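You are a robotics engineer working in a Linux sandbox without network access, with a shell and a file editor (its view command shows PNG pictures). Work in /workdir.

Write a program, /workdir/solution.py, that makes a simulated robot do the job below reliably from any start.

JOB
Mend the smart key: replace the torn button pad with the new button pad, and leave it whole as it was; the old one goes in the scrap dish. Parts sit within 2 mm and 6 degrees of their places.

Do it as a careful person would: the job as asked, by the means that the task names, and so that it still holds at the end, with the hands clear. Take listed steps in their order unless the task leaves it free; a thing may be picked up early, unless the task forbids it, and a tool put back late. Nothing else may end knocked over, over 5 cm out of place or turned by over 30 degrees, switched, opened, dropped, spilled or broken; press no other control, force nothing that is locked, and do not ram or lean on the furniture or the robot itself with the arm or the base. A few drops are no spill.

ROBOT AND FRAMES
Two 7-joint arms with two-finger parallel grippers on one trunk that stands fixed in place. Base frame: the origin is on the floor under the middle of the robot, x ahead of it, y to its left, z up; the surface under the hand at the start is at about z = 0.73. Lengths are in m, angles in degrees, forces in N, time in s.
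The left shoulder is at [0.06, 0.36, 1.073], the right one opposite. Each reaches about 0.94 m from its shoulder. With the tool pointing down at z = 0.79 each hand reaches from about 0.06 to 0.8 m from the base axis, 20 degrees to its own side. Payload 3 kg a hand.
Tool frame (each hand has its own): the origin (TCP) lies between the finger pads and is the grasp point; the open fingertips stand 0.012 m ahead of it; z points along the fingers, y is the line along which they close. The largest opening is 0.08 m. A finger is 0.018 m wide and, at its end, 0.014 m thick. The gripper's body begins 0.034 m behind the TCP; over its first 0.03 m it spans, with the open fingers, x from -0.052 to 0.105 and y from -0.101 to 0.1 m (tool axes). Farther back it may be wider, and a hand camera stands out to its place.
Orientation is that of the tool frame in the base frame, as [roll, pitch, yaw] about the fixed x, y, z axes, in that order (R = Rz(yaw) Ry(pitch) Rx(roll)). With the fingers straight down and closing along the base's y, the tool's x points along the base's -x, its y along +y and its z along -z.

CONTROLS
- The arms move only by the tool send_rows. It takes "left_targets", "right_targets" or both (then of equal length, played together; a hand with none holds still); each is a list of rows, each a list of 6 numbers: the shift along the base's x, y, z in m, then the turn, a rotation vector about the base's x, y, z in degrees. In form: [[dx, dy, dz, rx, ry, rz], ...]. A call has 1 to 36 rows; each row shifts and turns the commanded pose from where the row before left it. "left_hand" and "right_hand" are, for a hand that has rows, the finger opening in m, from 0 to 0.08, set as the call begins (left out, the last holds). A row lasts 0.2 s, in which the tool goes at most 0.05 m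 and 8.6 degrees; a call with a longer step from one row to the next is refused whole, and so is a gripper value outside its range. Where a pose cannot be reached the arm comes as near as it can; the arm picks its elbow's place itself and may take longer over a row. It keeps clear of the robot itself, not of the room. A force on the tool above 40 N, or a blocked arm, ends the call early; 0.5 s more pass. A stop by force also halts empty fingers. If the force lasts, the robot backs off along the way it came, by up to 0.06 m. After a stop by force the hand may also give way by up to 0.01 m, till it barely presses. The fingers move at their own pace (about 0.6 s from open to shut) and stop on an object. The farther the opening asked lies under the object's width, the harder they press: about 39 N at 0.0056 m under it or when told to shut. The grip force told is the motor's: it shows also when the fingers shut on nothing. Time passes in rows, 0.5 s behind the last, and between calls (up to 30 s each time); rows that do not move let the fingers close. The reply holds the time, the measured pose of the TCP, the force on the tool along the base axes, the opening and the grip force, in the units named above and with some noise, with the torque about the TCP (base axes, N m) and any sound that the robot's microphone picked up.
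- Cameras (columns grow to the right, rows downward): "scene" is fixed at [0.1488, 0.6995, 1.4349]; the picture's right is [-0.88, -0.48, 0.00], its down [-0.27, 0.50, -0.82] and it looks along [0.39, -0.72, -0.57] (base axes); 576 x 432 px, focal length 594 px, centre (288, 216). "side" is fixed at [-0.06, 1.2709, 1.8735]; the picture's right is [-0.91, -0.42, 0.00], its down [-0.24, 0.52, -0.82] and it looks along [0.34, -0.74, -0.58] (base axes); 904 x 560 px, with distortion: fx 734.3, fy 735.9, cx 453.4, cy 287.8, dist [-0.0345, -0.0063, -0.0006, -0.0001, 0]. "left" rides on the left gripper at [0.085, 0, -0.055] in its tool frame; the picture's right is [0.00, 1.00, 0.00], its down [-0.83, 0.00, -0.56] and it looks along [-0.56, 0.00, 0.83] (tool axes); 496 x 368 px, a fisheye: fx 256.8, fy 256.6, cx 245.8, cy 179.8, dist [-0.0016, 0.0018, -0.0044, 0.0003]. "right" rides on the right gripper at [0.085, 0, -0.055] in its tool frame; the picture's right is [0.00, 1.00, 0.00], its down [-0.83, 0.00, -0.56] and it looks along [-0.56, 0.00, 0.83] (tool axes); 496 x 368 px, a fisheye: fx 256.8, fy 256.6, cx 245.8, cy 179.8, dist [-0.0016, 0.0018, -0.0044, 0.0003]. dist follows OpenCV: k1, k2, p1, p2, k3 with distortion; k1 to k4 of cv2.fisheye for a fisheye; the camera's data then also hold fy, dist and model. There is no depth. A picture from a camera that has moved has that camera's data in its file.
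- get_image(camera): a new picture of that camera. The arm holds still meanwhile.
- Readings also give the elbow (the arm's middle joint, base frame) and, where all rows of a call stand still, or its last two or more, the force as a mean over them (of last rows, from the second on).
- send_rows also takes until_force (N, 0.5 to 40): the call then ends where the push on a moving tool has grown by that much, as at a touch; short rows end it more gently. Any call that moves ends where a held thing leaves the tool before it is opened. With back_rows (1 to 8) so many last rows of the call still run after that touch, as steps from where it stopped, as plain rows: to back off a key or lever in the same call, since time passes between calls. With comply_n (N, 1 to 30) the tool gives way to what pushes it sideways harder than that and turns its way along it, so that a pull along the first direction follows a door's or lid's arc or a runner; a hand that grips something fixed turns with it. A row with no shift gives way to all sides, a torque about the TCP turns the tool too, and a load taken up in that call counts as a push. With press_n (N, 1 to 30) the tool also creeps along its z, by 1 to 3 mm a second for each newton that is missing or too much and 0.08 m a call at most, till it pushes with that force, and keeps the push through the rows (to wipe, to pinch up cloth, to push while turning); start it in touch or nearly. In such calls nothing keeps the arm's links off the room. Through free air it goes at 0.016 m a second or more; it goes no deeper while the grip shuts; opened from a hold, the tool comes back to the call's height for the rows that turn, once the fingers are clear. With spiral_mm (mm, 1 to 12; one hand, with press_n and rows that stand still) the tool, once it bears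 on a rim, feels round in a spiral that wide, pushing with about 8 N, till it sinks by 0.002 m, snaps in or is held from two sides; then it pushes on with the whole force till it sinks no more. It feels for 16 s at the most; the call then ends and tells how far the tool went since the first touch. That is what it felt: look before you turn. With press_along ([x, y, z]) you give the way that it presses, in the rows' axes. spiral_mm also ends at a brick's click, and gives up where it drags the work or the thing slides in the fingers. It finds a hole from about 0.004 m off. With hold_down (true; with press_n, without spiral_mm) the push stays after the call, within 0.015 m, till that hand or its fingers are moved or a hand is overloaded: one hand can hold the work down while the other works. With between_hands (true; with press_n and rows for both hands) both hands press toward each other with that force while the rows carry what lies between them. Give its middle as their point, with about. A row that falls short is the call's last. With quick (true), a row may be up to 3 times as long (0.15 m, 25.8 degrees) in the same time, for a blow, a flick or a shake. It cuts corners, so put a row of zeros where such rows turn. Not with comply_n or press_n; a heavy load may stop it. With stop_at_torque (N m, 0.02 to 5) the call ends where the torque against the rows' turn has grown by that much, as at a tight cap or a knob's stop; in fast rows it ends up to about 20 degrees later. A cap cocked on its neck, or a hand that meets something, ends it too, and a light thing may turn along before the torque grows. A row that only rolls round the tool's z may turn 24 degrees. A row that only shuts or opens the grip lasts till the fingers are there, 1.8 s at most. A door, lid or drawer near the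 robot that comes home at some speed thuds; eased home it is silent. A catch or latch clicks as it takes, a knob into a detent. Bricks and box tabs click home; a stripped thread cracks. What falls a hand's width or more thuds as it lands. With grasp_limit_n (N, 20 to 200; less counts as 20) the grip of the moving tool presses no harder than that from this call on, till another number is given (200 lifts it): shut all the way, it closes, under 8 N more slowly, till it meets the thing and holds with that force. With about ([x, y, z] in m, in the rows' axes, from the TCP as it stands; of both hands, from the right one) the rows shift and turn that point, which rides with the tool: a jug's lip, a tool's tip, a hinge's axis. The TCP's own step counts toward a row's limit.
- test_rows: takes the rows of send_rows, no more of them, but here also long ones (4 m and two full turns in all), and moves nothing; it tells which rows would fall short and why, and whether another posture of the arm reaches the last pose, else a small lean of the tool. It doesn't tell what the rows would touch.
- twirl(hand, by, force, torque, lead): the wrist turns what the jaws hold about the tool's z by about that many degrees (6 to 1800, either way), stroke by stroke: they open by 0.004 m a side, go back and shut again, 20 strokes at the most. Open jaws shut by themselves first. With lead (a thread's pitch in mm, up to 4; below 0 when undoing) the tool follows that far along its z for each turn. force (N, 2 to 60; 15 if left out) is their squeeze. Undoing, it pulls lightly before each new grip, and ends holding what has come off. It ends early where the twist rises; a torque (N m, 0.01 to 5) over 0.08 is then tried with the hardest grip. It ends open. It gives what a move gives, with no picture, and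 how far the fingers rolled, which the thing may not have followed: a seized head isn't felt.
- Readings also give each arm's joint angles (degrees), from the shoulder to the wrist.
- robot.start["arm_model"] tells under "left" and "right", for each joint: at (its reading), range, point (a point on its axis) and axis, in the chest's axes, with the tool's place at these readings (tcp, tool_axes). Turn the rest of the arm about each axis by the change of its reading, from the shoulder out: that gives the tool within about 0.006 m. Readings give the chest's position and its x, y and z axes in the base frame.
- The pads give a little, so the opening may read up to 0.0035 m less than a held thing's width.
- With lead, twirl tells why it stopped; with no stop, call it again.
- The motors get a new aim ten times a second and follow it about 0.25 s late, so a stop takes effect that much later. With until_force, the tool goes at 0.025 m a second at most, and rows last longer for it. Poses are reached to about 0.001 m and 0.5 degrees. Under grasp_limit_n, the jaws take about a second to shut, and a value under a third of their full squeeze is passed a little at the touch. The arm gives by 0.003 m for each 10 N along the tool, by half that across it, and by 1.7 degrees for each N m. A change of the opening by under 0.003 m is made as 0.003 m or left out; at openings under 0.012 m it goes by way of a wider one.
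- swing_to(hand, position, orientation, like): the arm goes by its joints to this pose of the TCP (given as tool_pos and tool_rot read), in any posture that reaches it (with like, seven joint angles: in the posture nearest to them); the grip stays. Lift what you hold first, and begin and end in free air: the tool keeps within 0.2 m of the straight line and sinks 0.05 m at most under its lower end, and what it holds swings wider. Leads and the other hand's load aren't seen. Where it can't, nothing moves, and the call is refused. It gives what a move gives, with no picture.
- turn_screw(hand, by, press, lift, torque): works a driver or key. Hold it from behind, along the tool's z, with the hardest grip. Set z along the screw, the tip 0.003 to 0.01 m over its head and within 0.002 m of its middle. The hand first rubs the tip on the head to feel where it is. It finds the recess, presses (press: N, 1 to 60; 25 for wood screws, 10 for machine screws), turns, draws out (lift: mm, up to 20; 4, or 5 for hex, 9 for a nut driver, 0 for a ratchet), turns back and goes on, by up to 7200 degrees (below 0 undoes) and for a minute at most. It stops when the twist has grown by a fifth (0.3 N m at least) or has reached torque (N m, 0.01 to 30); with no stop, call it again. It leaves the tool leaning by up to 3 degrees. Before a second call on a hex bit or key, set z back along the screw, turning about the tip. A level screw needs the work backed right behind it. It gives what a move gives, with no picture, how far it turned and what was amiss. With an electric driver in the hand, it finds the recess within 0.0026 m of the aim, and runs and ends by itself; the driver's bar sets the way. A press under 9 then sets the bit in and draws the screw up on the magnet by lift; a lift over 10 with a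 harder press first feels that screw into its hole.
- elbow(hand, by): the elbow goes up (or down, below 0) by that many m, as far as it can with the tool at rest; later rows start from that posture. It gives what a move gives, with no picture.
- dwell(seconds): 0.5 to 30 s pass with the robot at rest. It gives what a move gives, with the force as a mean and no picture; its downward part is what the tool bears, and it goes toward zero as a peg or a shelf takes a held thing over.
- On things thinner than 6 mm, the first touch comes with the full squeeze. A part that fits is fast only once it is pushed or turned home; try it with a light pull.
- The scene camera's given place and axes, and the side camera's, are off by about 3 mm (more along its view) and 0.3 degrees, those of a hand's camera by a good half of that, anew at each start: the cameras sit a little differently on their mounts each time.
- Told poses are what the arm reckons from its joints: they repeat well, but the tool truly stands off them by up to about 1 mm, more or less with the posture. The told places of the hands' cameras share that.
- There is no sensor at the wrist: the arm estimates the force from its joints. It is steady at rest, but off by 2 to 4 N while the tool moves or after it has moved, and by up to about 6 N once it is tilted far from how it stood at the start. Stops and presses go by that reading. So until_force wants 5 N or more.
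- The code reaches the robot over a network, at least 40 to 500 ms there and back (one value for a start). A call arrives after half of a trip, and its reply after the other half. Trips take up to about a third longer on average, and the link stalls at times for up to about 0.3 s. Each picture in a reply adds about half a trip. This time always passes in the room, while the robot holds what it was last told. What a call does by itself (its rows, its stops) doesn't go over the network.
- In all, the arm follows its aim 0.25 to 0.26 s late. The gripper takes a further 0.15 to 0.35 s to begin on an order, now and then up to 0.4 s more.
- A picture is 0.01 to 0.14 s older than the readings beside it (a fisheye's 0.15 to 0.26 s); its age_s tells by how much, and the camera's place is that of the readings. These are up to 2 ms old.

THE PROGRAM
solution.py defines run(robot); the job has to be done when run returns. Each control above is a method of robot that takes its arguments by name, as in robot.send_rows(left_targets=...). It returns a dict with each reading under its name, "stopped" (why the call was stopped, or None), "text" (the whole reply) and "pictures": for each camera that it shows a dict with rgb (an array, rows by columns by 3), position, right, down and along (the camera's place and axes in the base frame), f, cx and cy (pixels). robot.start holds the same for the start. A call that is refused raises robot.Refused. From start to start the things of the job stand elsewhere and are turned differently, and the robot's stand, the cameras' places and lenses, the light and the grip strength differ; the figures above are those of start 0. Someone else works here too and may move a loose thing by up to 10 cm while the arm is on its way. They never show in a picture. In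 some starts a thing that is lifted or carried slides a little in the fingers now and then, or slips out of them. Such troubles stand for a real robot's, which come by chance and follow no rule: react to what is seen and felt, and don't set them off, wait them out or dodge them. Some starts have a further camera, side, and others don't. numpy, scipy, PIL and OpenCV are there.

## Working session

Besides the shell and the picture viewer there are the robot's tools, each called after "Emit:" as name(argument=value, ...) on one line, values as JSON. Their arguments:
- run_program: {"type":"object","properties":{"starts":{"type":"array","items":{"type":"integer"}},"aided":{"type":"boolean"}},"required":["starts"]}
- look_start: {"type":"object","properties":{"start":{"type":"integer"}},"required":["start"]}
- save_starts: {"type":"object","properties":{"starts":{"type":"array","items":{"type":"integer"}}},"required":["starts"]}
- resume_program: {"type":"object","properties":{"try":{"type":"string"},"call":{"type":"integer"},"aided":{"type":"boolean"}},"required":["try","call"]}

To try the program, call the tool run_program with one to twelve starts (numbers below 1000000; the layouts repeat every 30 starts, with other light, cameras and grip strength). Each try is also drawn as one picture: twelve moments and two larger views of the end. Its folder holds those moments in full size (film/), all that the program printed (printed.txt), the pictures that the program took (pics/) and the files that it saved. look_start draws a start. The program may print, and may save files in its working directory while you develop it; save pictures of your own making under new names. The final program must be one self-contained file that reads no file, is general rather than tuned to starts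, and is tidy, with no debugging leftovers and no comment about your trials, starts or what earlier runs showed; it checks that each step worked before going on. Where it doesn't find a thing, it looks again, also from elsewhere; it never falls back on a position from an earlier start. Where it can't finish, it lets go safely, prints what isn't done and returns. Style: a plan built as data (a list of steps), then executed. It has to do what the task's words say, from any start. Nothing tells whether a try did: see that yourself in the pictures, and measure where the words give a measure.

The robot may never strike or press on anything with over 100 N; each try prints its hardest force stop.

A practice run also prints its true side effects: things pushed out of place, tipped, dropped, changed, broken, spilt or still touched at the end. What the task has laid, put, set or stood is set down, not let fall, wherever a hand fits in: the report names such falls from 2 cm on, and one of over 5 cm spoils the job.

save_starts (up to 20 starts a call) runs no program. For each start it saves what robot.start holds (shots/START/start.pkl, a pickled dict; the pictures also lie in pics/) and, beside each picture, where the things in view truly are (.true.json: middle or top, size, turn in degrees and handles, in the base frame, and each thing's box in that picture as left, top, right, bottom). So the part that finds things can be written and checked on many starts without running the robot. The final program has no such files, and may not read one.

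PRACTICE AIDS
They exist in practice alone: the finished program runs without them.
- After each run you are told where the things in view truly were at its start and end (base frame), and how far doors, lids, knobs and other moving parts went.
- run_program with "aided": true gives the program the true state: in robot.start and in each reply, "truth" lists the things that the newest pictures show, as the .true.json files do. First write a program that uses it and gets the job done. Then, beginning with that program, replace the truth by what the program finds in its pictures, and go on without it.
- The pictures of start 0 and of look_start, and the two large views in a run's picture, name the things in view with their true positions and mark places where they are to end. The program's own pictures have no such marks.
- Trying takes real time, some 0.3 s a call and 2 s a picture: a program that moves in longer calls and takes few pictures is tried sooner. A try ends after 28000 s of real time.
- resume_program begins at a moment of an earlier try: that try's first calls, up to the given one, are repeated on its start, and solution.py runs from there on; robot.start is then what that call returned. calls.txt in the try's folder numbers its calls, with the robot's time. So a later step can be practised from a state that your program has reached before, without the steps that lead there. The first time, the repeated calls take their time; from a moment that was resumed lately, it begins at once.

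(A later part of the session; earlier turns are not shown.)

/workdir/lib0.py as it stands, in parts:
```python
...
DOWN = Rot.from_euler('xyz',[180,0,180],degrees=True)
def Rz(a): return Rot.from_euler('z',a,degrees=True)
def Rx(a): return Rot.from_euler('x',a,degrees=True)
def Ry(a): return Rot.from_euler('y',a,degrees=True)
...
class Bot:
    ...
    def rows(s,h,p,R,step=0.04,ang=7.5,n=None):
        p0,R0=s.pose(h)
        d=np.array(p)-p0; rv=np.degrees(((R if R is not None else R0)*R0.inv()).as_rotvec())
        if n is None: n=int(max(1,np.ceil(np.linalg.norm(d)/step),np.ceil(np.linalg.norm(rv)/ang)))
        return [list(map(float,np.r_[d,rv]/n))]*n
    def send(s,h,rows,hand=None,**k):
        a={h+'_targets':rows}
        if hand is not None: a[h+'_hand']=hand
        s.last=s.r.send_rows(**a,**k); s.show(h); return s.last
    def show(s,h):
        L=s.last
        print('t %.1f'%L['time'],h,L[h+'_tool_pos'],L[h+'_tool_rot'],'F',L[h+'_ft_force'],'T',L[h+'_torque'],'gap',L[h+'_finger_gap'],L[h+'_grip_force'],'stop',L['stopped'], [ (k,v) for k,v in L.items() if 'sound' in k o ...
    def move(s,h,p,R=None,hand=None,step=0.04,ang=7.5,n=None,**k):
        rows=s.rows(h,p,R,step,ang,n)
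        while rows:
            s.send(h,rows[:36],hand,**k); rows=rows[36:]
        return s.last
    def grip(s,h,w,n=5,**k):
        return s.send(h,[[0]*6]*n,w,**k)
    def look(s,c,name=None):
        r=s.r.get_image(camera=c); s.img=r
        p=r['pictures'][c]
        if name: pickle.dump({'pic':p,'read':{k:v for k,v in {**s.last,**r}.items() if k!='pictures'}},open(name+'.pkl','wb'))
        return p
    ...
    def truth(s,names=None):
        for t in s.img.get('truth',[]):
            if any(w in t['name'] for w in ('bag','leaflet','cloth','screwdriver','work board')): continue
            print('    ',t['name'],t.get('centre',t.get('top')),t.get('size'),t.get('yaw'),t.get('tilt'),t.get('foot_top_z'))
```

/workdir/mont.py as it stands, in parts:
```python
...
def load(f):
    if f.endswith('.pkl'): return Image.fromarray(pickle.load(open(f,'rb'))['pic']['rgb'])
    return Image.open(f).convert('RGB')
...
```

View /workdir/v/a.png

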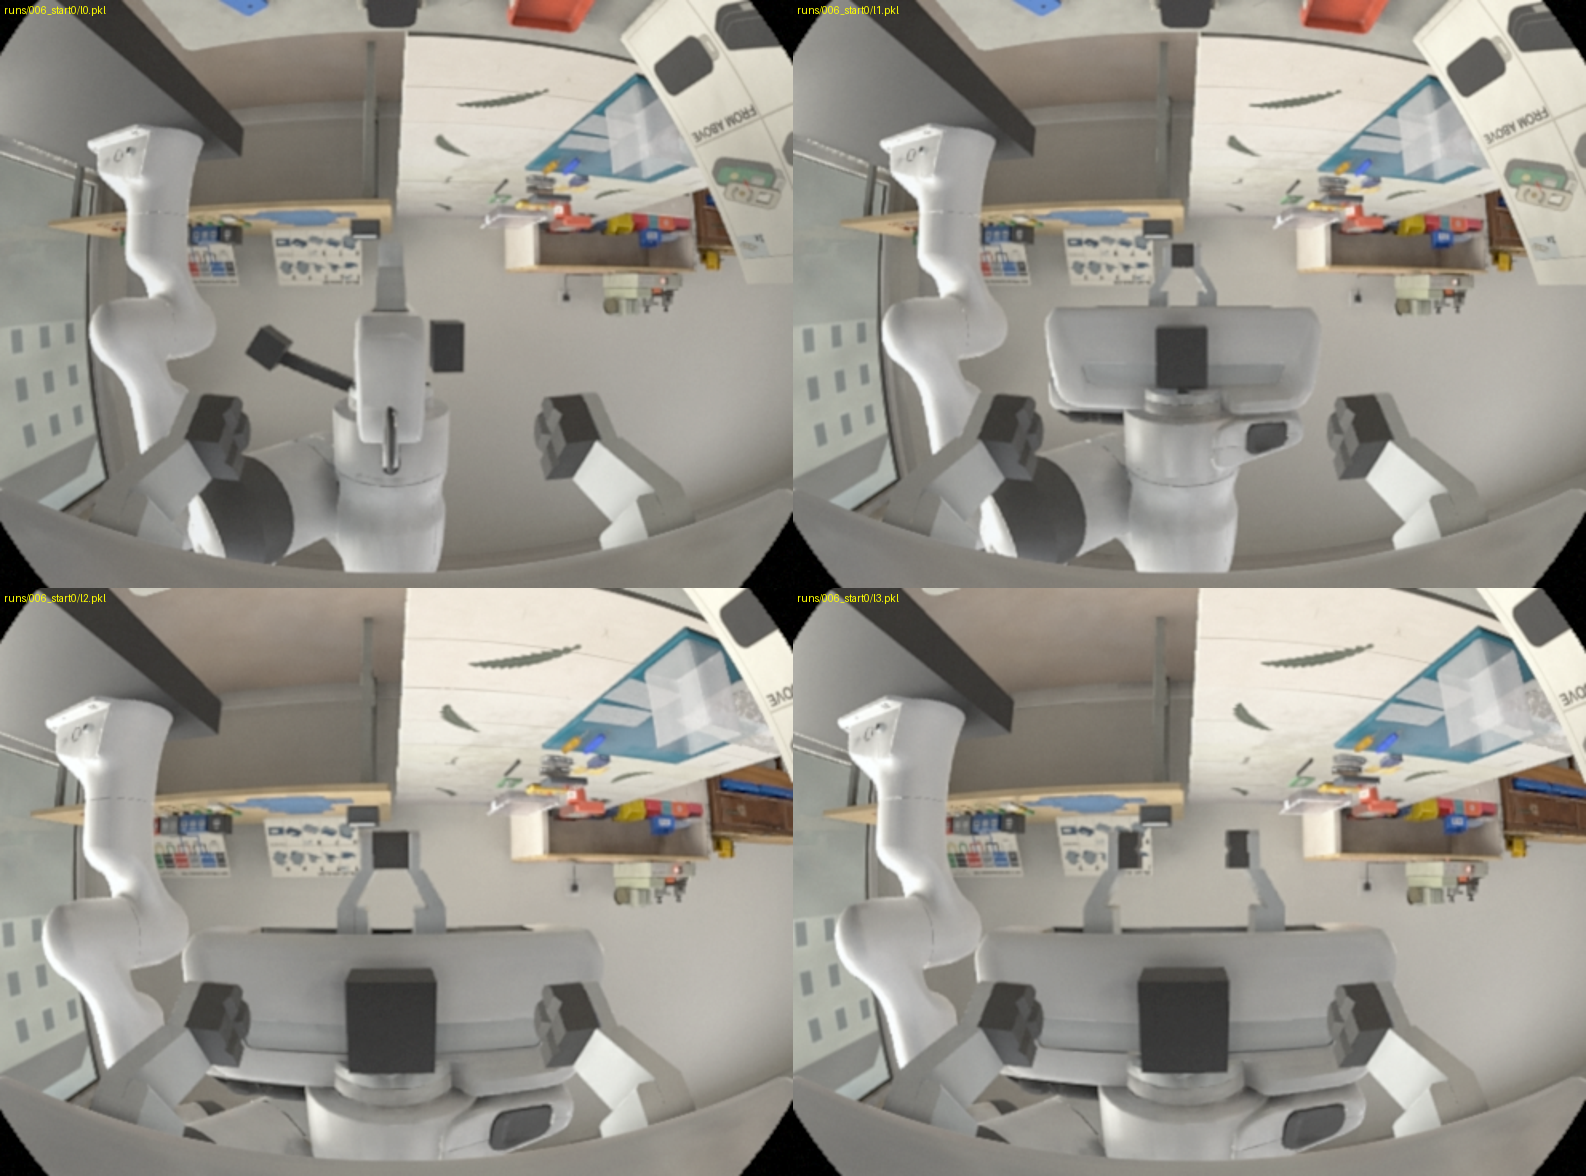

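View /workdir/v/b.png

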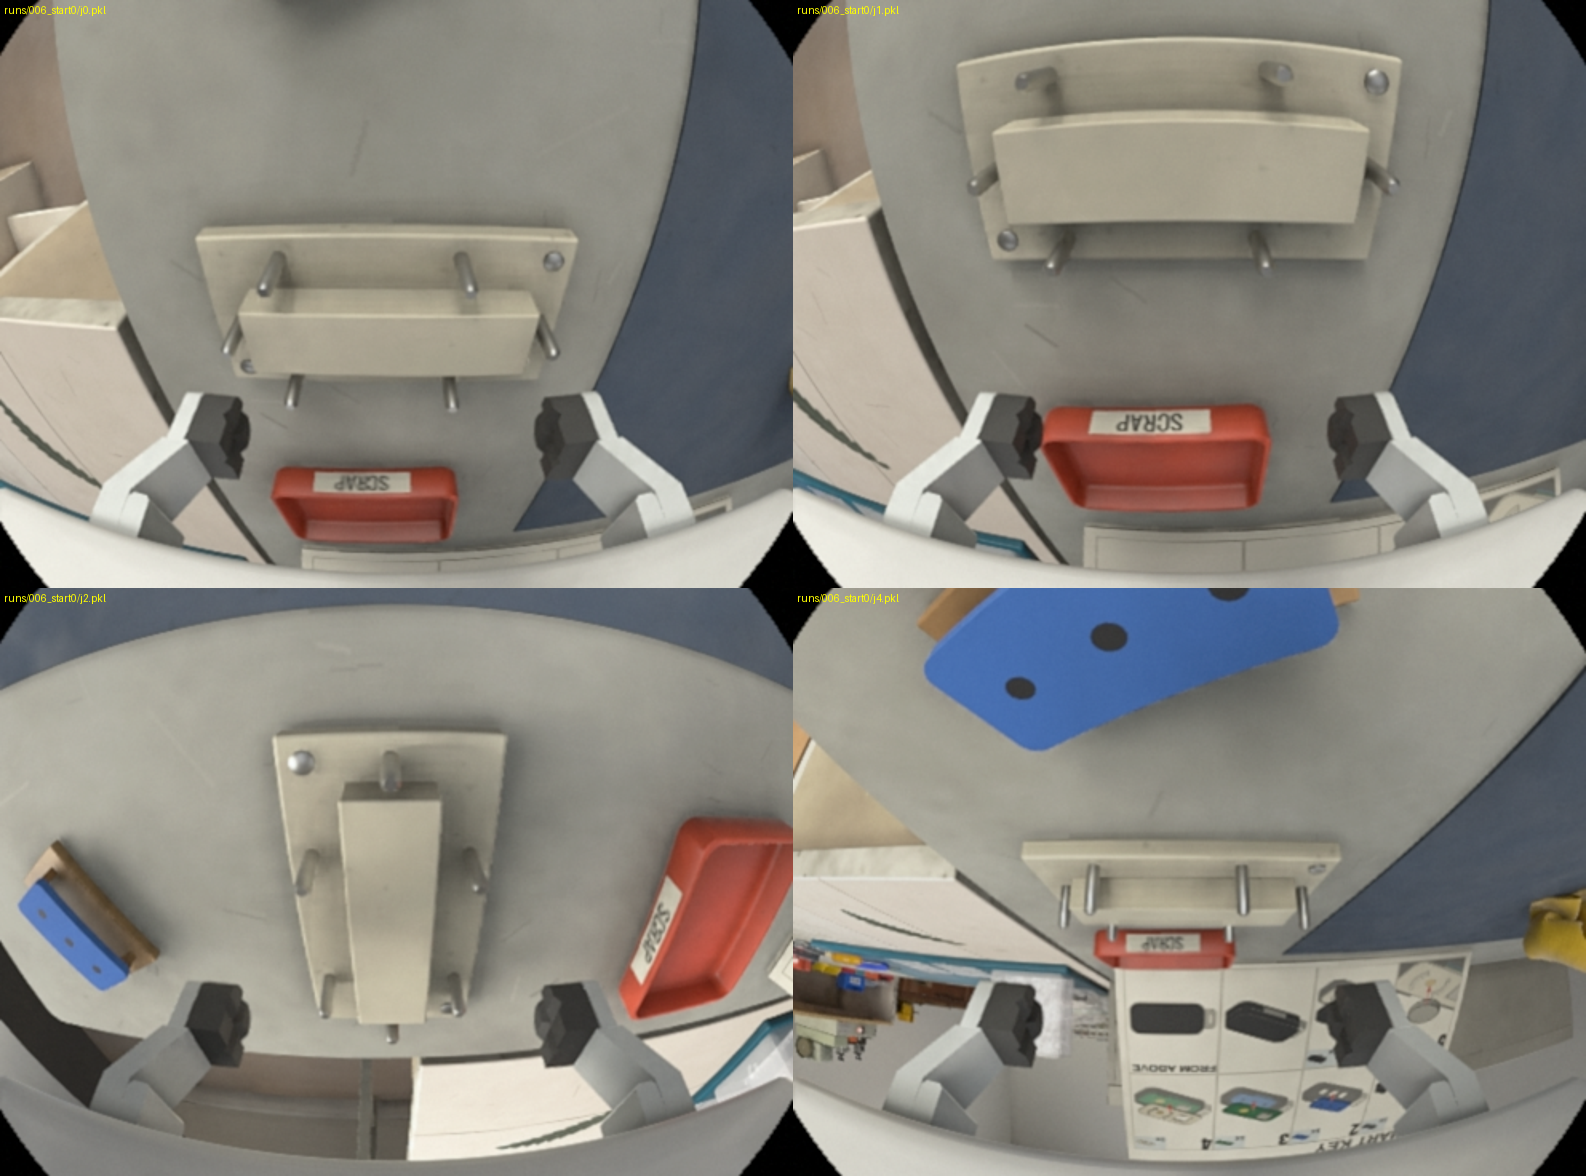

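```bash
cd /workdir; cat > geo.py <<'E'
import numpy as np, cv2, pickle, json
from PIL import Image, ImageDraw
def loadp(f):
    if f.endswith('.pkl'): return pickle.load(open(f,'rb'))['pic']
    p=json.load(open(f[:-4]+'.json')); p['rgb']=np.asarray(Image.open(f).convert('RGB'))
    for k in ('position','right','down','along','dist'):
        if k in p: p[k]=np.array(p[k],float)
    return p
def axes(p): return np.array([p['right'],p['down'],p['along']],float)
def project(p,X):
    X=np.asarray(X,float); c=(X-p['position'])@axes(p).T
    x,y,z=c[...,0],c[...,1],c[...,2]
    m=p.get('model')
    if m=='fisheye':
        r=np.hypot(x,y)+1e-12; t=np.arctan2(r,z); k=p['dist']; t2=t*t
        s=t*(1+t2*(k[0]+t2*(k[1]+t2*(k[2]+t2*k[3]))))/r; a,b=x*s,y*s
    else:
        a,b=x/z,y/z
        if 'dist' in p:
            k1,k2,p1,p2,k3=p['dist']; r2=a*a+b*b; s=1+r2*(k1+r2*(k2+r2*k3))
            a,b=a*s+2*p1*a*b+p2*(r2+2*a*a), b*s+p1*(r2+2*b*b)+2*p2*a*b
    return np.stack([p['cx']+p['f']*a,p['cy']+p.get('fy',p['f'])*b],-1)
def ray(p,uv):
    uv=np.asarray(uv,float)
    a=(uv[...,0]-p['cx'])/p['f']; b=(uv[...,1]-p['cy'])/p.get('fy',p['f'])
    assert p.get('model')=='fisheye'
    d=np.hypot(a,b)+1e-12; t=d.copy(); k=p['dist']
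    for _ in range(8):
        t2=t*t; t=d/(1+t2*(k[0]+t2*(k[1]+t2*(k[2]+t2*k[3]))))
    c=np.stack([np.sin(t)*a/d,np.sin(t)*b/d,np.cos(t)],-1)
    return c@axes(p)
def onz(p,uv,z):
    d=ray(p,uv); return p['position']+d*((z-p['position'][2])/d[...,2])[...,None]
def plane(p,o,u,v,w,h,res):
    U,V=np.meshgrid(np.arange(-w/2,w/2,res)+res/2,np.arange(-h/2,h/2,res)+res/2)
    X=np.array(o)+U[...,None]*np.array(u)+V[...,None]*np.array(v)
    uv=project(p,X).astype('float32')
    return cv2.remap(p['rgb'],uv[...,0],uv[...,1],cv2.INTER_CUBIC)
def grid(im,w,h,res,step=0.01,gamma=1,label=''):
    im=Image.fromarray((255*(im/255.)**gamma).astype('uint8')); d=ImageDraw.Draw(im,'RGBA')
    for k in range(-40,41):
        x=im.width/2+k*step/res-.5; y=im.height/2+k*step/res-.5
        if 0<=x<im.width: d.line([(x,0),(x,im.height)],fill=(255,0,0,70)); d.text((x+2,0),'%g'%round(k*step*1000),fill=(255,255,0))
        if 0<=y<im.height: d.line([(0,y),(im.width,y)],fill=(255,0,0,70)); d.text((0,y),'%g'%round(k*step*1000),fill=(255,255,0))
    d.text((30,im.height-14),label,fill=(0,255,255))
    return im
def tile(ims,cols,dst):
    ims=[Image.fromarray(i) if isinstance(i,np.ndarray) else i for i in ims]
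    w=max(i.width for i in ims)+3; h=max(i.height for i in ims)+3
    M=Image.new('RGB',(w*cols,h*((len(ims)+cols-1)//cols)))
    for i,im in enumerate(ims): M.paste(im,((i%cols)*w,(i//cols)*h))
    M.save(dst)
def top(f,c,w=0.13,h=0.07,res=0.0002,gamma=0.7,step=0.01):
    p=loadp(f) if isinstance(f,str) else f
    return grid(plane(p,c,[0,1,0],[1,0,0],w,h,res),w,h,res,step,gamma,'%s z=%.4f'%(f if isinstance(f,str) else '',c[2]))
def tri(ps,uvs):
    A=np.zeros((3,3));b=np.zeros(3)
    for p,uv in zip(ps,uvs):
        d=ray(p,uv); M=np.eye(3)-np.outer(d,d); A+=M; b+=M@p['position']
    X=np.linalg.solve(A,b); return X,[project(p,X)-uv for p,uv in zip(ps,uvs)]
E
python3 -c "
from geo import *
R='runs/004_start0/'
ims=[top(R+f+'.pkl',[0.465,-0.01,z]) for f,z in [('a2',0.771),('a3',0.771),('a2',0.762),('a3',0.762),('a8',0.762),('a9',0.762)]]
p=loadp(R+'a2.pkl'); ims.append(grid(plane(p,[0.444,-0.01,0.76],[0,1,0],[0,0,-1],0.13,0.07,0.0002),0.13,0.07,0.0002,0.005,0.7))
p=loadp(R+'a10.pkl'); ims.append(grid(plane(p,[0.444,-0.01,0.76],[0,1,0],[0,0,-1],0.13,0.07,0.0002),0.13,0.07,0.0002,0.005,0.7))
tile(ims,2,'v/a.png')
R='runs/006_start0/'
ps=[loadp(R+f+'.pkl') for f in ('j0','j1','j2','j4')]
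s=1.6
def q(i,u,v): return np.array([(u-793.6*(i%2))/s-.2,(v-588.8*(i//2))/s-.2])
for name,pts in {'pin near-left':[(0,263,292),(1,1021,82),(3,1090,912)],'pin right end':[(0,556,355),(1,1394,187),(2,391,786),(3,1304,927)],'block nl':[(0,239,315),(1,993,131)],'block nr':[(0,539,317),(1,1369,129),(2,340,800)],'plate nr':[(0,578,238),(1,1401,60),(2,273,738)],'pin far right':[(0,452,408),(1,1265,268),(2,479,889)]}.items():
    X,e=tri([ps[i] for i,_,_ in pts],[q(*t) for t in pts]); print(name,np.round((X-[0.465,-0.01,0])*1000,1),np.round(e,1).tolist())
"

```

```text
pin near-left [-24.4 -28.1 756.3] [[-0.2, -0.7], [0.6, 0.5], [-0.1, 0.3]]
pin right end [ -1.   58.  756.7] [[-0.9, -0.3], [-0.5, -1.4], [1.4, -0.3], [0.8, 0.8]]
block nl [-13.5 -38.5 753.4] [[0.1, -0.1], [-0.2, 0.1]]
block nr [-13.3  51.6 751.9] [[0.9, -1.6], [0.9, -0.1], [2.0, 1.9]]
plate nr [-32.3  65.2 737.8] [[0.6, -0.0], [0.4, -1.6], [2.0, 0.5]]
pin far right [ 22.9  27.8 756.7] [[0.4, -0.8], [0.5, -0.9], [1.6, 1.5]]
```

View /workdir/v/a.png

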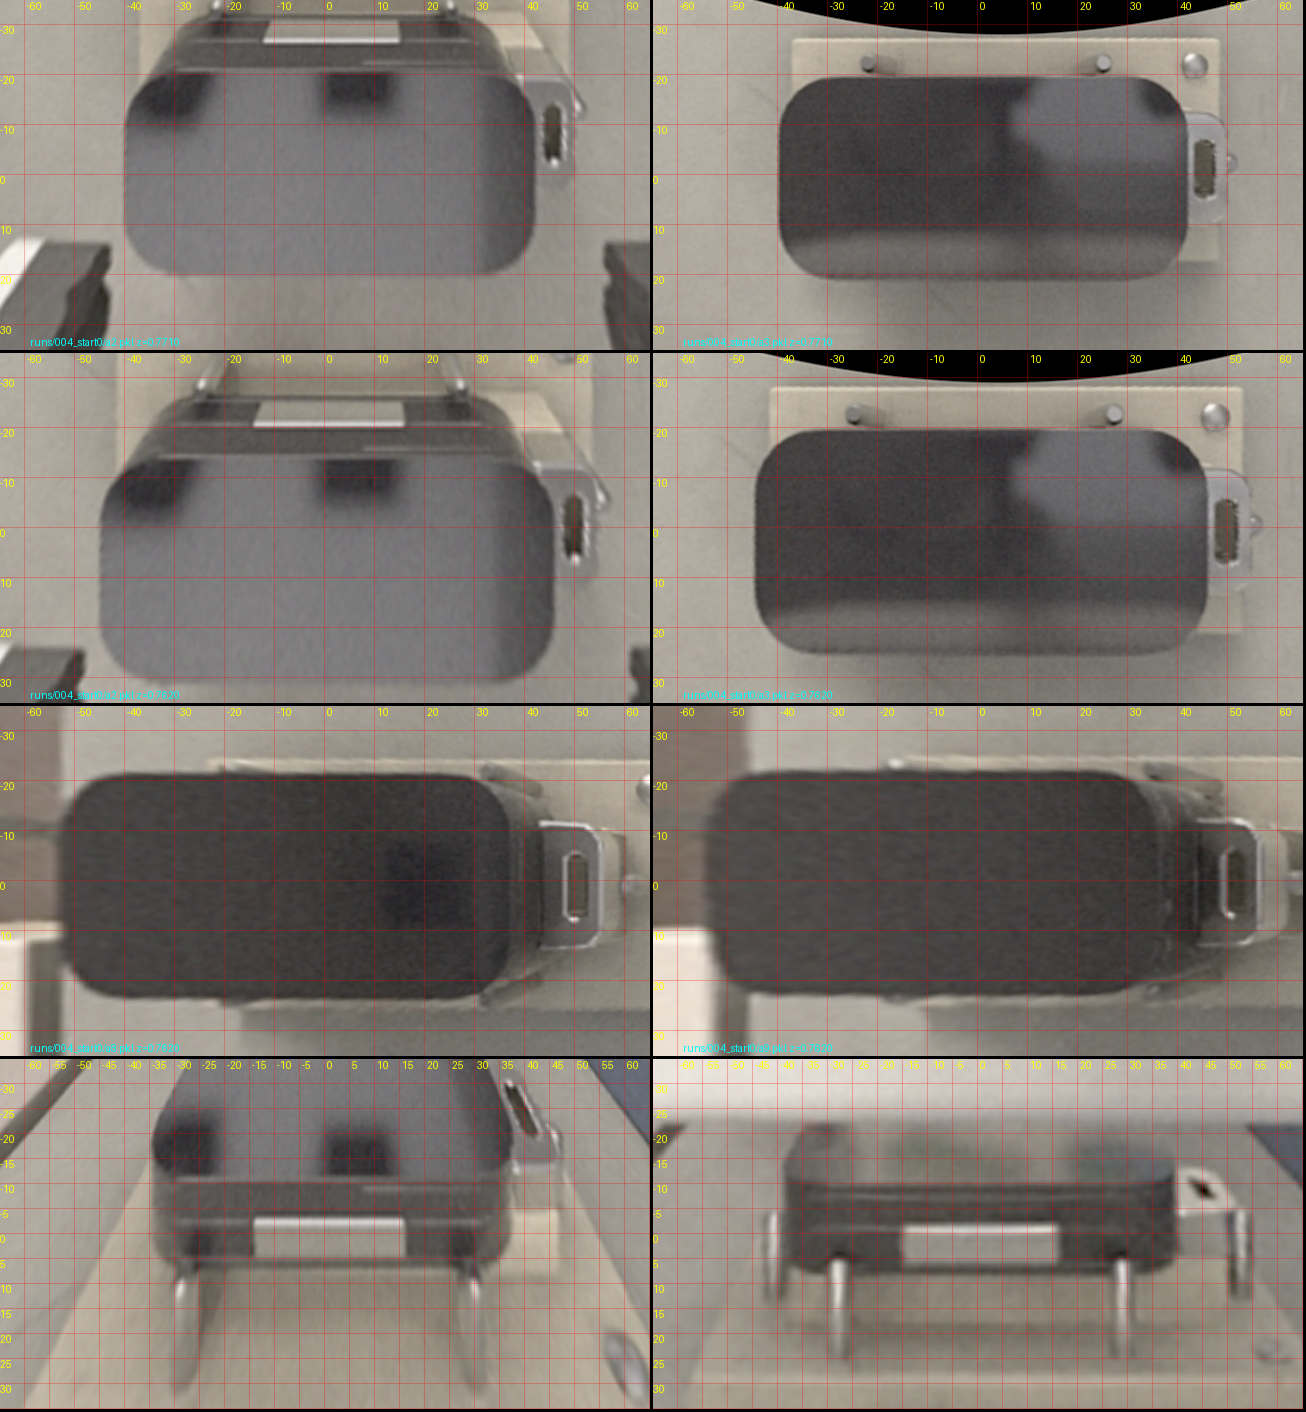

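```bash
cd /workdir; cat > main.py <<'E'
def run(robot):
    b=Bot(robot)
    K=np.array([0.465,-0.010,0])
    th,ph=35,35
    RR=Rx(ph)*Rz(90)*DOWN; RL=Rx(-th)*Rz(-90)*DOWN
    b.move('left',[0.5,0.25,1.0],RL,0.0)
    b.move('right',K+[0,0.008,0.83],RR,0.058)
    b.move('right',K+[0,0.008,0.772],RR,step=0.02)
    b.grip('right',0.0,6,grasp_limit_n=200); b.look('right','a0')
    c,s=np.cos(np.radians(th)),np.sin(np.radians(th))
    ui=0.0445; zi=0.762+(0.055-ui)*s/c
    P=K+[0,ui+0.009*c+0.012*s,zi-0.009*s+0.012*c]
    zl=RL.apply([0,0,1])
    b.move('left',P-0.05*zl+[0,0,0.02],RL); b.look('left','l0')
    print(robot.test_rows(left_targets=b.rows('left',P,RL))['text'])
    b.move('left',P+[0,0,0.003],RL,step=0.02);b.look('left','l1')
    b.send('left',[[0]*6]*8,press_n=28,press_along=[0,0,-1],hold_down=True); print(b.last['text'])
    b.look('left','l2'); b.truth()
    for i in range(8):
        b.send('right',[[0,0,0.001,0,0,0]]*2+[[0]*6]*2); b.show('left'); print([l for l in b.last['text'].split('\n') if ':' not in l or 'sound' in l])
        b.look('right','a%d'%(i+1)); b.truth()
    b.send('right',[[0,-0.002,0.01,0,0,0]]*4); b.look('right','a9'); b.look('left','l9'); b.truth()
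E
cat lib0.py main.py > solution.py
```

```text
(no output)
```

Emit:
run_program(starts=[0], aided=true)

```text
start 0: the program ran to its end; ended at 35 s after 31 calls; force stops 0; side effects: sk shell was pushed out of place; sk shell is still touched; sk cover is still touched; picture: runs/007_start0/film.png
truly, at the start (base frame, m): new button pad middle [0.331, -0.014, 0.747], turned -62.0 degrees; smart key cover middle [0.465, -0.01, 0.763], turned -90.0 degrees; scrap top [0.607, -0.016, 0.734], turned -87.0 degrees; smart key leaflet middle [0.806, 0.136, 0.863], turned -91.0 degrees; smart key shell middle [0.465, -0.003, 0.757], turned -90.0 degrees; polishing cloth middle [0.507, 0.353, 0.755], its own corners [[0.464, 0.328, 0.748], [0.518, 0.255, 0.733], [0.56, 0.352, 0.733], [0.444, 0.466, 0.733]], 22% lying open; scrap dish middle [0.607, -0.016, 0.74], turned -87.0 degrees; open plastic bag middle [0.8, -0.195, 0.789]; pad rest middle [0.331, -0.014, 0.738], turned -62.0 degrees; small plastic bag middle [0.808, -0.302, 0.744]
truly, at the end (base frame, m): new button pad middle [0.331, -0.014, 0.747], turned -62.0 degrees; cell carrier middle [0.466, 0.003, 0.789], turned -90.0 degrees; large coin cell middle [0.466, -0.008, 0.798], turned -90.0 degrees; smart key cover middle [0.465, -0.017, 0.819], turned -90.0 degrees; torn button pad middle [0.466, -0.001, 0.783], turned -90.0 degrees; scrap top [0.607, -0.016, 0.734], turned -87.0 degrees; smart key shell middle [0.466, 0.005, 0.781], turned -90.0 degrees; pad rest middle [0.331, -0.014, 0.738], turned -62.0 degrees; scrap dish middle [0.607, -0.016, 0.74], turned -87.0 degrees; polishing cloth middle [0.507, 0.353, 0.755], its own corners [[0.464, 0.328, 0.748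], [0.518, 0.255, 0.733], [0.56, 0.352, 0.733], [0.444, 0.466, 0.733]], 22% lying open; smart key leaflet middle [0.806, 0.136, 0.863], turned -91.0 degrees; open plastic bag middle [0.8, -0.195, 0.789]
68, 0.036, 0.016] -62.0 0 [0.73, 0.746]
     scrap dish [0.607, -0.016, 0.74] [0.1, 0.07, 0.02] -87.0 0 [0.73, 0.75]
t 30.7 right [0.4654, -0.0021, 0.7857] [179.9, 35.2, -90.3] F [0.9, 2.5, -1.3] T [0.07, -0.08, 0.01] gap 0.0415 39.7 stop None [] []
t 30.7 left [0.465, 0.0508, 0.7732] [179.7, 35.2, 89.5] F [-6.1, 7.5, 28.2] T [-0.32, -0.18, 0.18] gap 0.0 28.1 stop None [] []
[]
     new button pad [0.331, -0.014, 0.747] [0.056, 0.028, 0.006] -62.0 0 [0.744, 0.75]
     smart key cover [0.465, -0.008, 0.776] [0.084, 0.042, 0.016] -90.0 0 [0.768, 0.785]
     scrap [0.607, -0.016, 0.734] [0.094, 0.064] -87.0 None None
     smart key shell [0.465, -0.002, 0.764] [0.097, 0.042, 0.01] -90.0 9 [0.752, 0.776]
     pad rest [0.331, -0.014, 0.738] [0.068, 0.036, 0.016] -62.0 0 [0.73, 0.746]
     scrap dish [0.607, -0.016, 0.74] [0.1, 0.07, 0.02] -87.0 0 [0.73, 0.75]
t 32.5 right [0.4654, -0.0016, 0.7876] [179.9, 35.2, -90.3] F [1.2, 1.9, -0.6] T [0.15, -0.02, 0.0] gap 0.0415 39.1 stop None [] []
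t 32.5 left [0.4649, 0.0511, 0.7731] [179.7, 35.2, 89.5] F [-6.3, 8.3, 27.8] T [-0.33, -0.21, 0.18] gap 0.0 28.6 stop None [] []
[]
     new button pad [0.331, -0.014, 0.747] [0.056, 0.028, 0.006] -62.0 0 [0.744, 0.75]
     smart key cover [0.465, -0.008, 0.778] [0.084, 0.042, 0.016] -90.0 0 [0.77, 0.787]
     scrap [0.607, -0.016, 0.734] [0.094, 0.064] -87.0 None None
     smart key shell [0.465, -0.002, 0.765] [0.097, 0.042, 0.01] -90.0 10 [0.751, 0.778]
     pad rest [0.331, -0.014, 0.738] [0.068, 0.036, 0.016] -62.0 0 [0.73, 0.746]
     scrap dish [0.607, -0.016, 0.74] [0.1, 0.07, 0.02] -87.0 0 [0.73, 0.75]
t 34.2 right [0.4652, -0.011, 0.8277] [179.9, 35.1, -90.2] F [0.2, 0.4, -0.4] T [-0.06, -0.09, 0.1] gap 0.0415 39.0 stop None [] []
     new button pad [0.331, -0.014, 0.747] [0.056, 0.028, 0.006] -62.0 0 [0.744, 0.75]
     cell carrier [0.466, 0.003, 0.789] [0.077, 0.035, 0.005] -90.0 32 [0.766, 0.811]
     large coin cell [0.466, -0.008, 0.798] [0.024, 0.024, 0.005] -90.0 32 [0.79, 0.807]
     smart key cover [0.465, -0.017, 0.819] [0.084, 0.042, 0.016] -90.0 0 [0.81, 0.827]
     torn button pad [0.466, -0.001, 0.783] [0.056, 0.028, 0.006] -90.0 32 [0.765, 0.8]
     scrap [0.607, -0.016, 0.734] [0.094, 0.064] -87.0 None None
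     smart key shell [0.466, 0.005, 0.781] [0.097, 0.042, 0.01] -90.0 32 [0.751, 0.811]
     pad rest [0.331, -0.014, 0.738] [0.068, 0.036, 0.016] -62.0 0 [0.73, 0.746]
     scrap dish [0.607, -0.016, 0.74] [0.1, 0.07, 0.02] -87.0 0 [0.73, 0.75]
```

```bash
cd /workdir; R=$(ls -d runs/* | tail -1); grep -v "new button\|scrap\|pad rest\|joint\|chest\|elbow" $R/printed.txt | cut -c1-220
```

```text
t 3.2 left [0.4999, 0.2499, 1.0004] [179.7, 35.2, 89.7] F [0.4, 0.7, -3.3] T [-0.15, -0.15, 0.14] gap 0.0 28.0 stop None [] []
t 6.5 right [0.4644, -0.0018, 0.8298] [-179.8, 35.0, -89.7] F [0.2, -1.8, 1.7] T [0.07, -0.17, 0.03] gap 0.0581 0.1 stop None [] []
t 7.8 right [0.4662, -0.0034, 0.7724] [-179.8, 35.0, -89.9] F [-1.6, -1.9, 0.8] T [0.11, -0.19, -0.09] gap 0.0581 0.0 stop None [] []
t 10.1 right [0.4659, -0.0036, 0.7722] [-179.9, 35.0, -89.9] F [-2.0, -1.9, 0.9] T [0.0, -0.26, -0.14] gap 0.0415 38.8 stop None [] []
t 12.4 left [0.465, 0.0774, 0.8346] [180.0, 35.0, 90.0] F [1.2, 1.6, -3.6] T [-0.28, -0.11, 0.13] gap 0.0 28.0 stop None [] []
every row is in reach
t 15.9 left [0.4644, 0.0486, 0.7771] [-179.9, 35.0, 89.9] F [-0.3, 1.1, -3.9] T [-0.2, -0.2, 0.2] gap 0.0 28.0 stop None [] []
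t 18.4 left [0.4647, 0.0492, 0.774] [179.8, 35.3, 89.6] F [-6.8, 3.5, 28.2] T [-0.36, -0.22, 0.26] gap 0.0 28.6 stop None [] []
time: 18.4
left_tool_pos: [0.4647, 0.0492, 0.774]
left_tool_rot: [179.8, 35.3, 89.6]
left_ft_force: [-6.8, 3.5, 28.2]
left_mean force: [-5.61, 2.86, 23.01]
left_still pressing with: 28
left_torque: [-0.36, -0.22, 0.26]
left_finger_gap: 0.0
left_grip_force: 28.6
right_tool_pos: [0.4657, -0.0035, 0.7723]
right_tool_rot: [-179.8, 34.9, -90.0]
right_ft_force: [1.3, -1.8, 0.4]
right_mean force: [0.41, -1.8, 0.58]
right_torque: [-0.07, -0.14, -0.21]
right_finger_gap: 0.0415
right_grip_force: 38.8
     smart key cover [0.465, -0.01, 0.763] [0.084, 0.042, 0.016] -90.0 0 [0.755, 0.771]
     smart key shell [0.465, -0.003, 0.757] [0.097, 0.042, 0.01] -90.0 0 [0.752, 0.762]
t 20.2 right [0.4656, -0.0031, 0.7726] [-179.9, 34.6, -90.3] F [2.0, -0.4, -4.9] T [-0.35, -0.32, -0.18] gap 0.0415 39.3 stop None [] []
t 20.2 left [0.4648, 0.0494, 0.7739] [179.7, 35.3, 89.5] F [-6.8, 3.2, 27.3] T [-0.38, -0.25, 0.2] gap 0.0 28.0 stop None [] []
[]
     smart key cover [0.465, -0.01, 0.763] [0.084, 0.042, 0.016] -90.0 0 [0.755, 0.772]
     smart key shell [0.465, -0.003, 0.757] [0.097, 0.042, 0.01] -90.0 1 [0.752, 0.763]
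t 21.9 right [0.4652, -0.0029, 0.7766] [179.9, 35.1, -90.2] F [1.0, -1.7, 0.4] T [0.05, -0.07, 0.04] gap 0.0415 39.0 stop None [('heard', 'pop')] []
t 21.9 left [0.4649, 0.0497, 0.7737] [179.7, 35.3, 89.5] F [-5.8, 5.1, 29.6] T [-0.31, -0.23, 0.14] gap 0.0 28.2 stop None [('heard', 'pop')] []
[]
     cell carrier [0.465, -0.009, 0.764] [0.077, 0.035, 0.005] -90.0 2 [0.761, 0.768]
     smart key cover [0.465, -0.01, 0.767] [0.084, 0.042, 0.016] -90.0 0 [0.759, 0.775]
     smart key shell [0.465, -0.003, 0.759] [0.097, 0.042, 0.01] -90.0 2 [0.752, 0.765]
t 23.7 right [0.4653, -0.0027, 0.7781] [179.9, 35.1, -90.2] F [0.0, -1.7, 0.2] T [0.18, -0.21, -0.03] gap 0.0415 39.2 stop None [] []
t 23.7 left [0.4649, 0.0499, 0.7736] [179.7, 35.3, 89.5] F [-5.9, 5.6, 28.9] T [-0.33, -0.21, 0.18] gap 0.0 28.3 stop None [] []
[]
     cell carrier [0.465, -0.009, 0.766] [0.077, 0.035, 0.005] -90.0 3 [0.761, 0.77]
     smart key cover [0.465, -0.009, 0.769] [0.084, 0.042, 0.016] -90.0 0 [0.76, 0.777]
     smart key shell [0.465, -0.003, 0.76] [0.097, 0.042, 0.01] -90.0 3 [0.752, 0.768]
t 25.4 right [0.4658, -0.0028, 0.7804] [179.9, 35.1, -90.2] F [0.6, -1.8, -0.1] T [0.23, -0.04, -0.05] gap 0.0415 38.9 stop None [] []
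t 25.4 left [0.4649, 0.0502, 0.7735] [179.7, 35.2, 89.5] F [-5.9, 6.2, 28.5] T [-0.31, -0.19, 0.16] gap 0.0 28.1 stop None [] []
[]
     cell carrier [0.465, -0.008, 0.767] [0.077, 0.035, 0.005] -90.0 5 [0.761, 0.772]
     smart key cover [0.466, -0.009, 0.771] [0.084, 0.042, 0.016] -90.0 0 [0.763, 0.779]
     smart key shell [0.465, -0.003, 0.761] [0.097, 0.042, 0.01] -90.0 5 [0.752, 0.77]
t 27.2 right [0.4652, -0.0027, 0.7823] [179.9, 35.2, -90.3] F [-0.6, 1.3, -0.3] T [0.16, -0.07, -0.08] gap 0.0415 39.0 stop None [] []
t 27.2 left [0.465, 0.0504, 0.7734] [179.7, 35.2, 89.5] F [-5.9, 6.6, 28.4] T [-0.32, -0.2, 0.17] gap 0.0 27.9 stop None [] []
[]
     cell carrier [0.465, -0.008, 0.768] [0.077, 0.035, 0.005] -90.0 6 [0.761, 0.774]
     smart key cover [0.465, -0.009, 0.773] [0.084, 0.042, 0.016] -90.0 0 [0.765, 0.781]
     smart key shell [0.465, -0.003, 0.762] [0.097, 0.042, 0.01] -90.0 6 [0.752, 0.772]
t 29.0 right [0.4653, -0.0023, 0.7839] [179.9, 35.2, -90.3] F [0.2, 1.6, -0.4] T [0.11, -0.08, 0.02] gap 0.0415 38.7 stop None [] []
t 29.0 left [0.465, 0.0506, 0.7733] [179.7, 35.2, 89.5] F [-5.9, 6.9, 28.3] T [-0.32, -0.2, 0.16] gap 0.0 28.3 stop None [] []
[]
     cell carrier [0.465, -0.008, 0.769] [0.077, 0.035, 0.005] -90.0 7 [0.762, 0.776]
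     smart key cover [0.465, -0.009, 0.775] [0.084, 0.042, 0.016] -90.0 0 [0.766, 0.783]
     smart key shell [0.465, -0.002, 0.763] [0.097, 0.042, 0.01] -90.0 7 [0.752, 0.774]
t 30.7 right [0.4654, -0.0021, 0.7857] [179.9, 35.2, -90.3] F [0.9, 2.5, -1.3] T [0.07, -0.08, 0.01] gap 0.0415 39.7 stop None [] []
t 30.7 left [0.465, 0.0508, 0.7732] [179.7, 35.2, 89.5] F [-6.1, 7.5, 28.2] T [-0.32, -0.18, 0.18] gap 0.0 28.1 stop None [] []
[]
     smart key cover [0.465, -0.008, 0.776] [0.084, 0.042, 0.016] -90.0 0 [0.768, 0.785]
     smart key shell [0.465, -0.002, 0.764] [0.097, 0.042, 0.01] -90.0 9 [0.752, 0.776]
t 32.5 right [0.4654, -0.0016, 0.7876] [179.9, 35.2, -90.3] F [1.2, 1.9, -0.6] T [0.15, -0.02, 0.0] gap 0.0415 39.1 stop None [] []
t 32.5 left [0.4649, 0.0511, 0.7731] [179.7, 35.2, 89.5] F [-6.3, 8.3, 27.8] T [-0.33, -0.21, 0.18] gap 0.0 28.6 stop None [] []
[]
     smart key cover [0.465, -0.008, 0.778] [0.084, 0.042, 0.016] -90.0 0 [0.77, 0.787]
     smart key shell [0.465, -0.002, 0.765] [0.097, 0.042, 0.01] -90.0 10 [0.751, 0.778]
t 34.2 right [0.4652, -0.011, 0.8277] [179.9, 35.1, -90.2] F [0.2, 0.4, -0.4] T [-0.06, -0.09, 0.1] gap 0.0415 39.0 stop None [] []
     cell carrier [0.466, 0.003, 0.789] [0.077, 0.035, 0.005] -90.0 32 [0.766, 0.811]
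     large coin cell [0.466, -0.008, 0.798] [0.024, 0.024, 0.005] -90.0 32 [0.79, 0.807]
     smart key cover [0.465, -0.017, 0.819] [0.084, 0.042, 0.016] -90.0 0 [0.81, 0.827]
     torn button pad [0.466, -0.001, 0.783] [0.056, 0.028, 0.006] -90.0 32 [0.765, 0.8]
     smart key shell [0.466, 0.005, 0.781] [0.097, 0.042, 0.01] -90.0 32 [0.751, 0.811]
```

```bash
cd /workdir; R=runs/007_start0; python3 mont.py v/a.png $R/{l1,a3,a9,l9}.pkl -s 2.4 -g 0.7 -b 100,100,400,340
```

```text
(no output)
```

View /workdir/v/a.png

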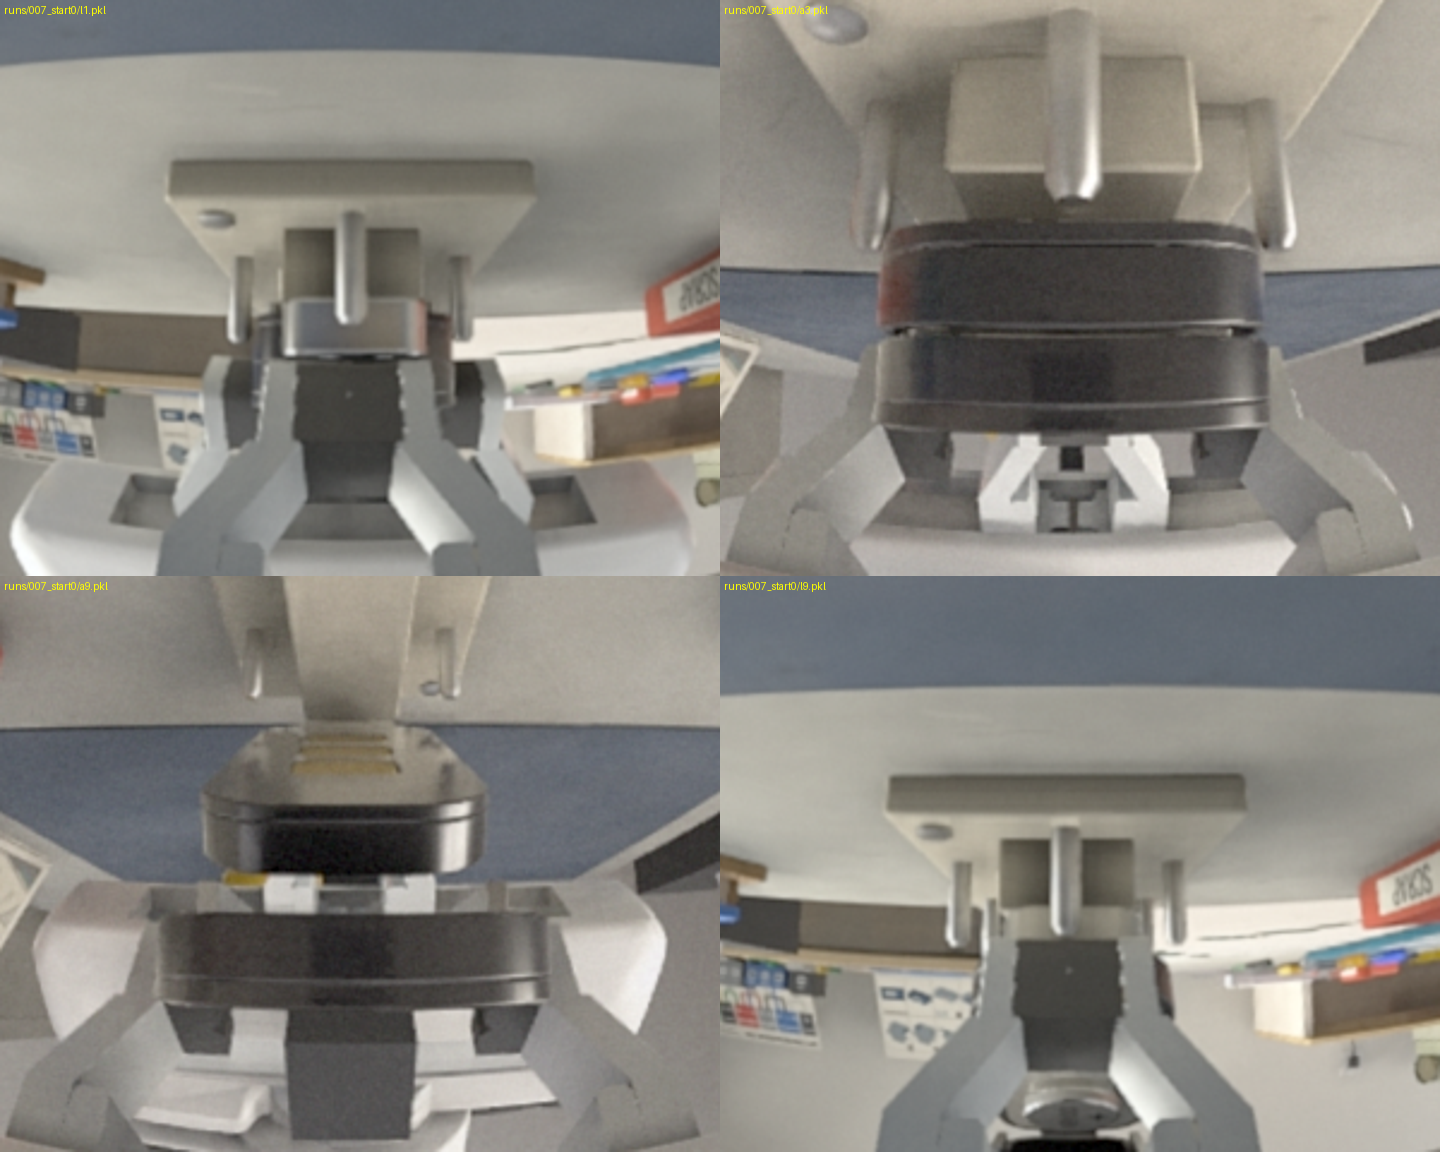

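```bash
cd /workdir; cat > main.py <<'E'
def run(robot):
    b=Bot(robot)
    K=np.array([0.465,-0.010,0])
    th,ph=30,35
    RR=Rx(ph)*Rz(90)*DOWN; RL=Rx(-th)*Rz(-90)*DOWN
    b.move('left',[0.5,0.25,1.0],RL,0.036)
    b.move('right',K+[0,0.003,0.83],RR,0.058)
    b.move('right',K+[0,0.003,0.772],RR,step=0.02)
    b.move('right',K+[0,0.003,0.772],RR,step=0.02)
    c,s=np.cos(np.radians(th)),np.sin(np.radians(th))
    ui=0.0435; zi=0.758
    P=K+[0,ui+0.009*c+0.012*s,zi-0.009*s+0.012*c]
    zl=RL.apply([0,0,1])
    b.move('left',P-0.05*zl+[0,0,0.02],RL)
    b.move('left',P,RL,step=0.02);b.move('left',P,RL,step=0.02)
    b.grip('left',0.0,6);b.look('left','l1')
    b.send('left',[[0,0,-0.001,0,0,0]]*2+[[0]*6]*2)
    b.grip('right',0.0,6); 
    b.look('left','l2'); b.truth()
    for i in range(6):
        b.send('right',[[0,0,0.001,0,0,0]]*1+[[0]*6]*2); b.show('left')
        b.look('right','a%d'%(i+1)); b.truth()
    b.send('right',[[0,0,0.004,0,0,0]]*3+[[0,-0.005,0.01,0,0,0]]*4); b.look('right','a9'); b.look('left','l9'); b.truth()
    b.grip('left',0.036)
    b.move('right',K+[0,-0.15,0.92],Rz(90)*DOWN)
    b.move('left',P-0.05*zl+[0,0,0.02],RL,0.08);b.look('left','c0')
    b.move('right',K+[0,-0.3,0.95],Rz(90)*DOWN)
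    b.move('left',K+[0,0,0.79],Rz(-90)*DOWN);b.look('left','j0'); b.truth()
    b.move('left',K+[0,-0.06,0.79],Rz(-90)*DOWN);b.look('left','j1')
    b.move('left',K+[0,0,0.79],DOWN);b.look('left','j2')
    b.move('left',K+[0.06,0,0.79],DOWN);b.look('left','j3')
    b.move('left',K+[-0.02,0,0.785],Ry(-30)*DOWN);b.look('left','j4'); b.truth()
E
cat lib0.py main.py > solution.py
```

```text
(no output)
```

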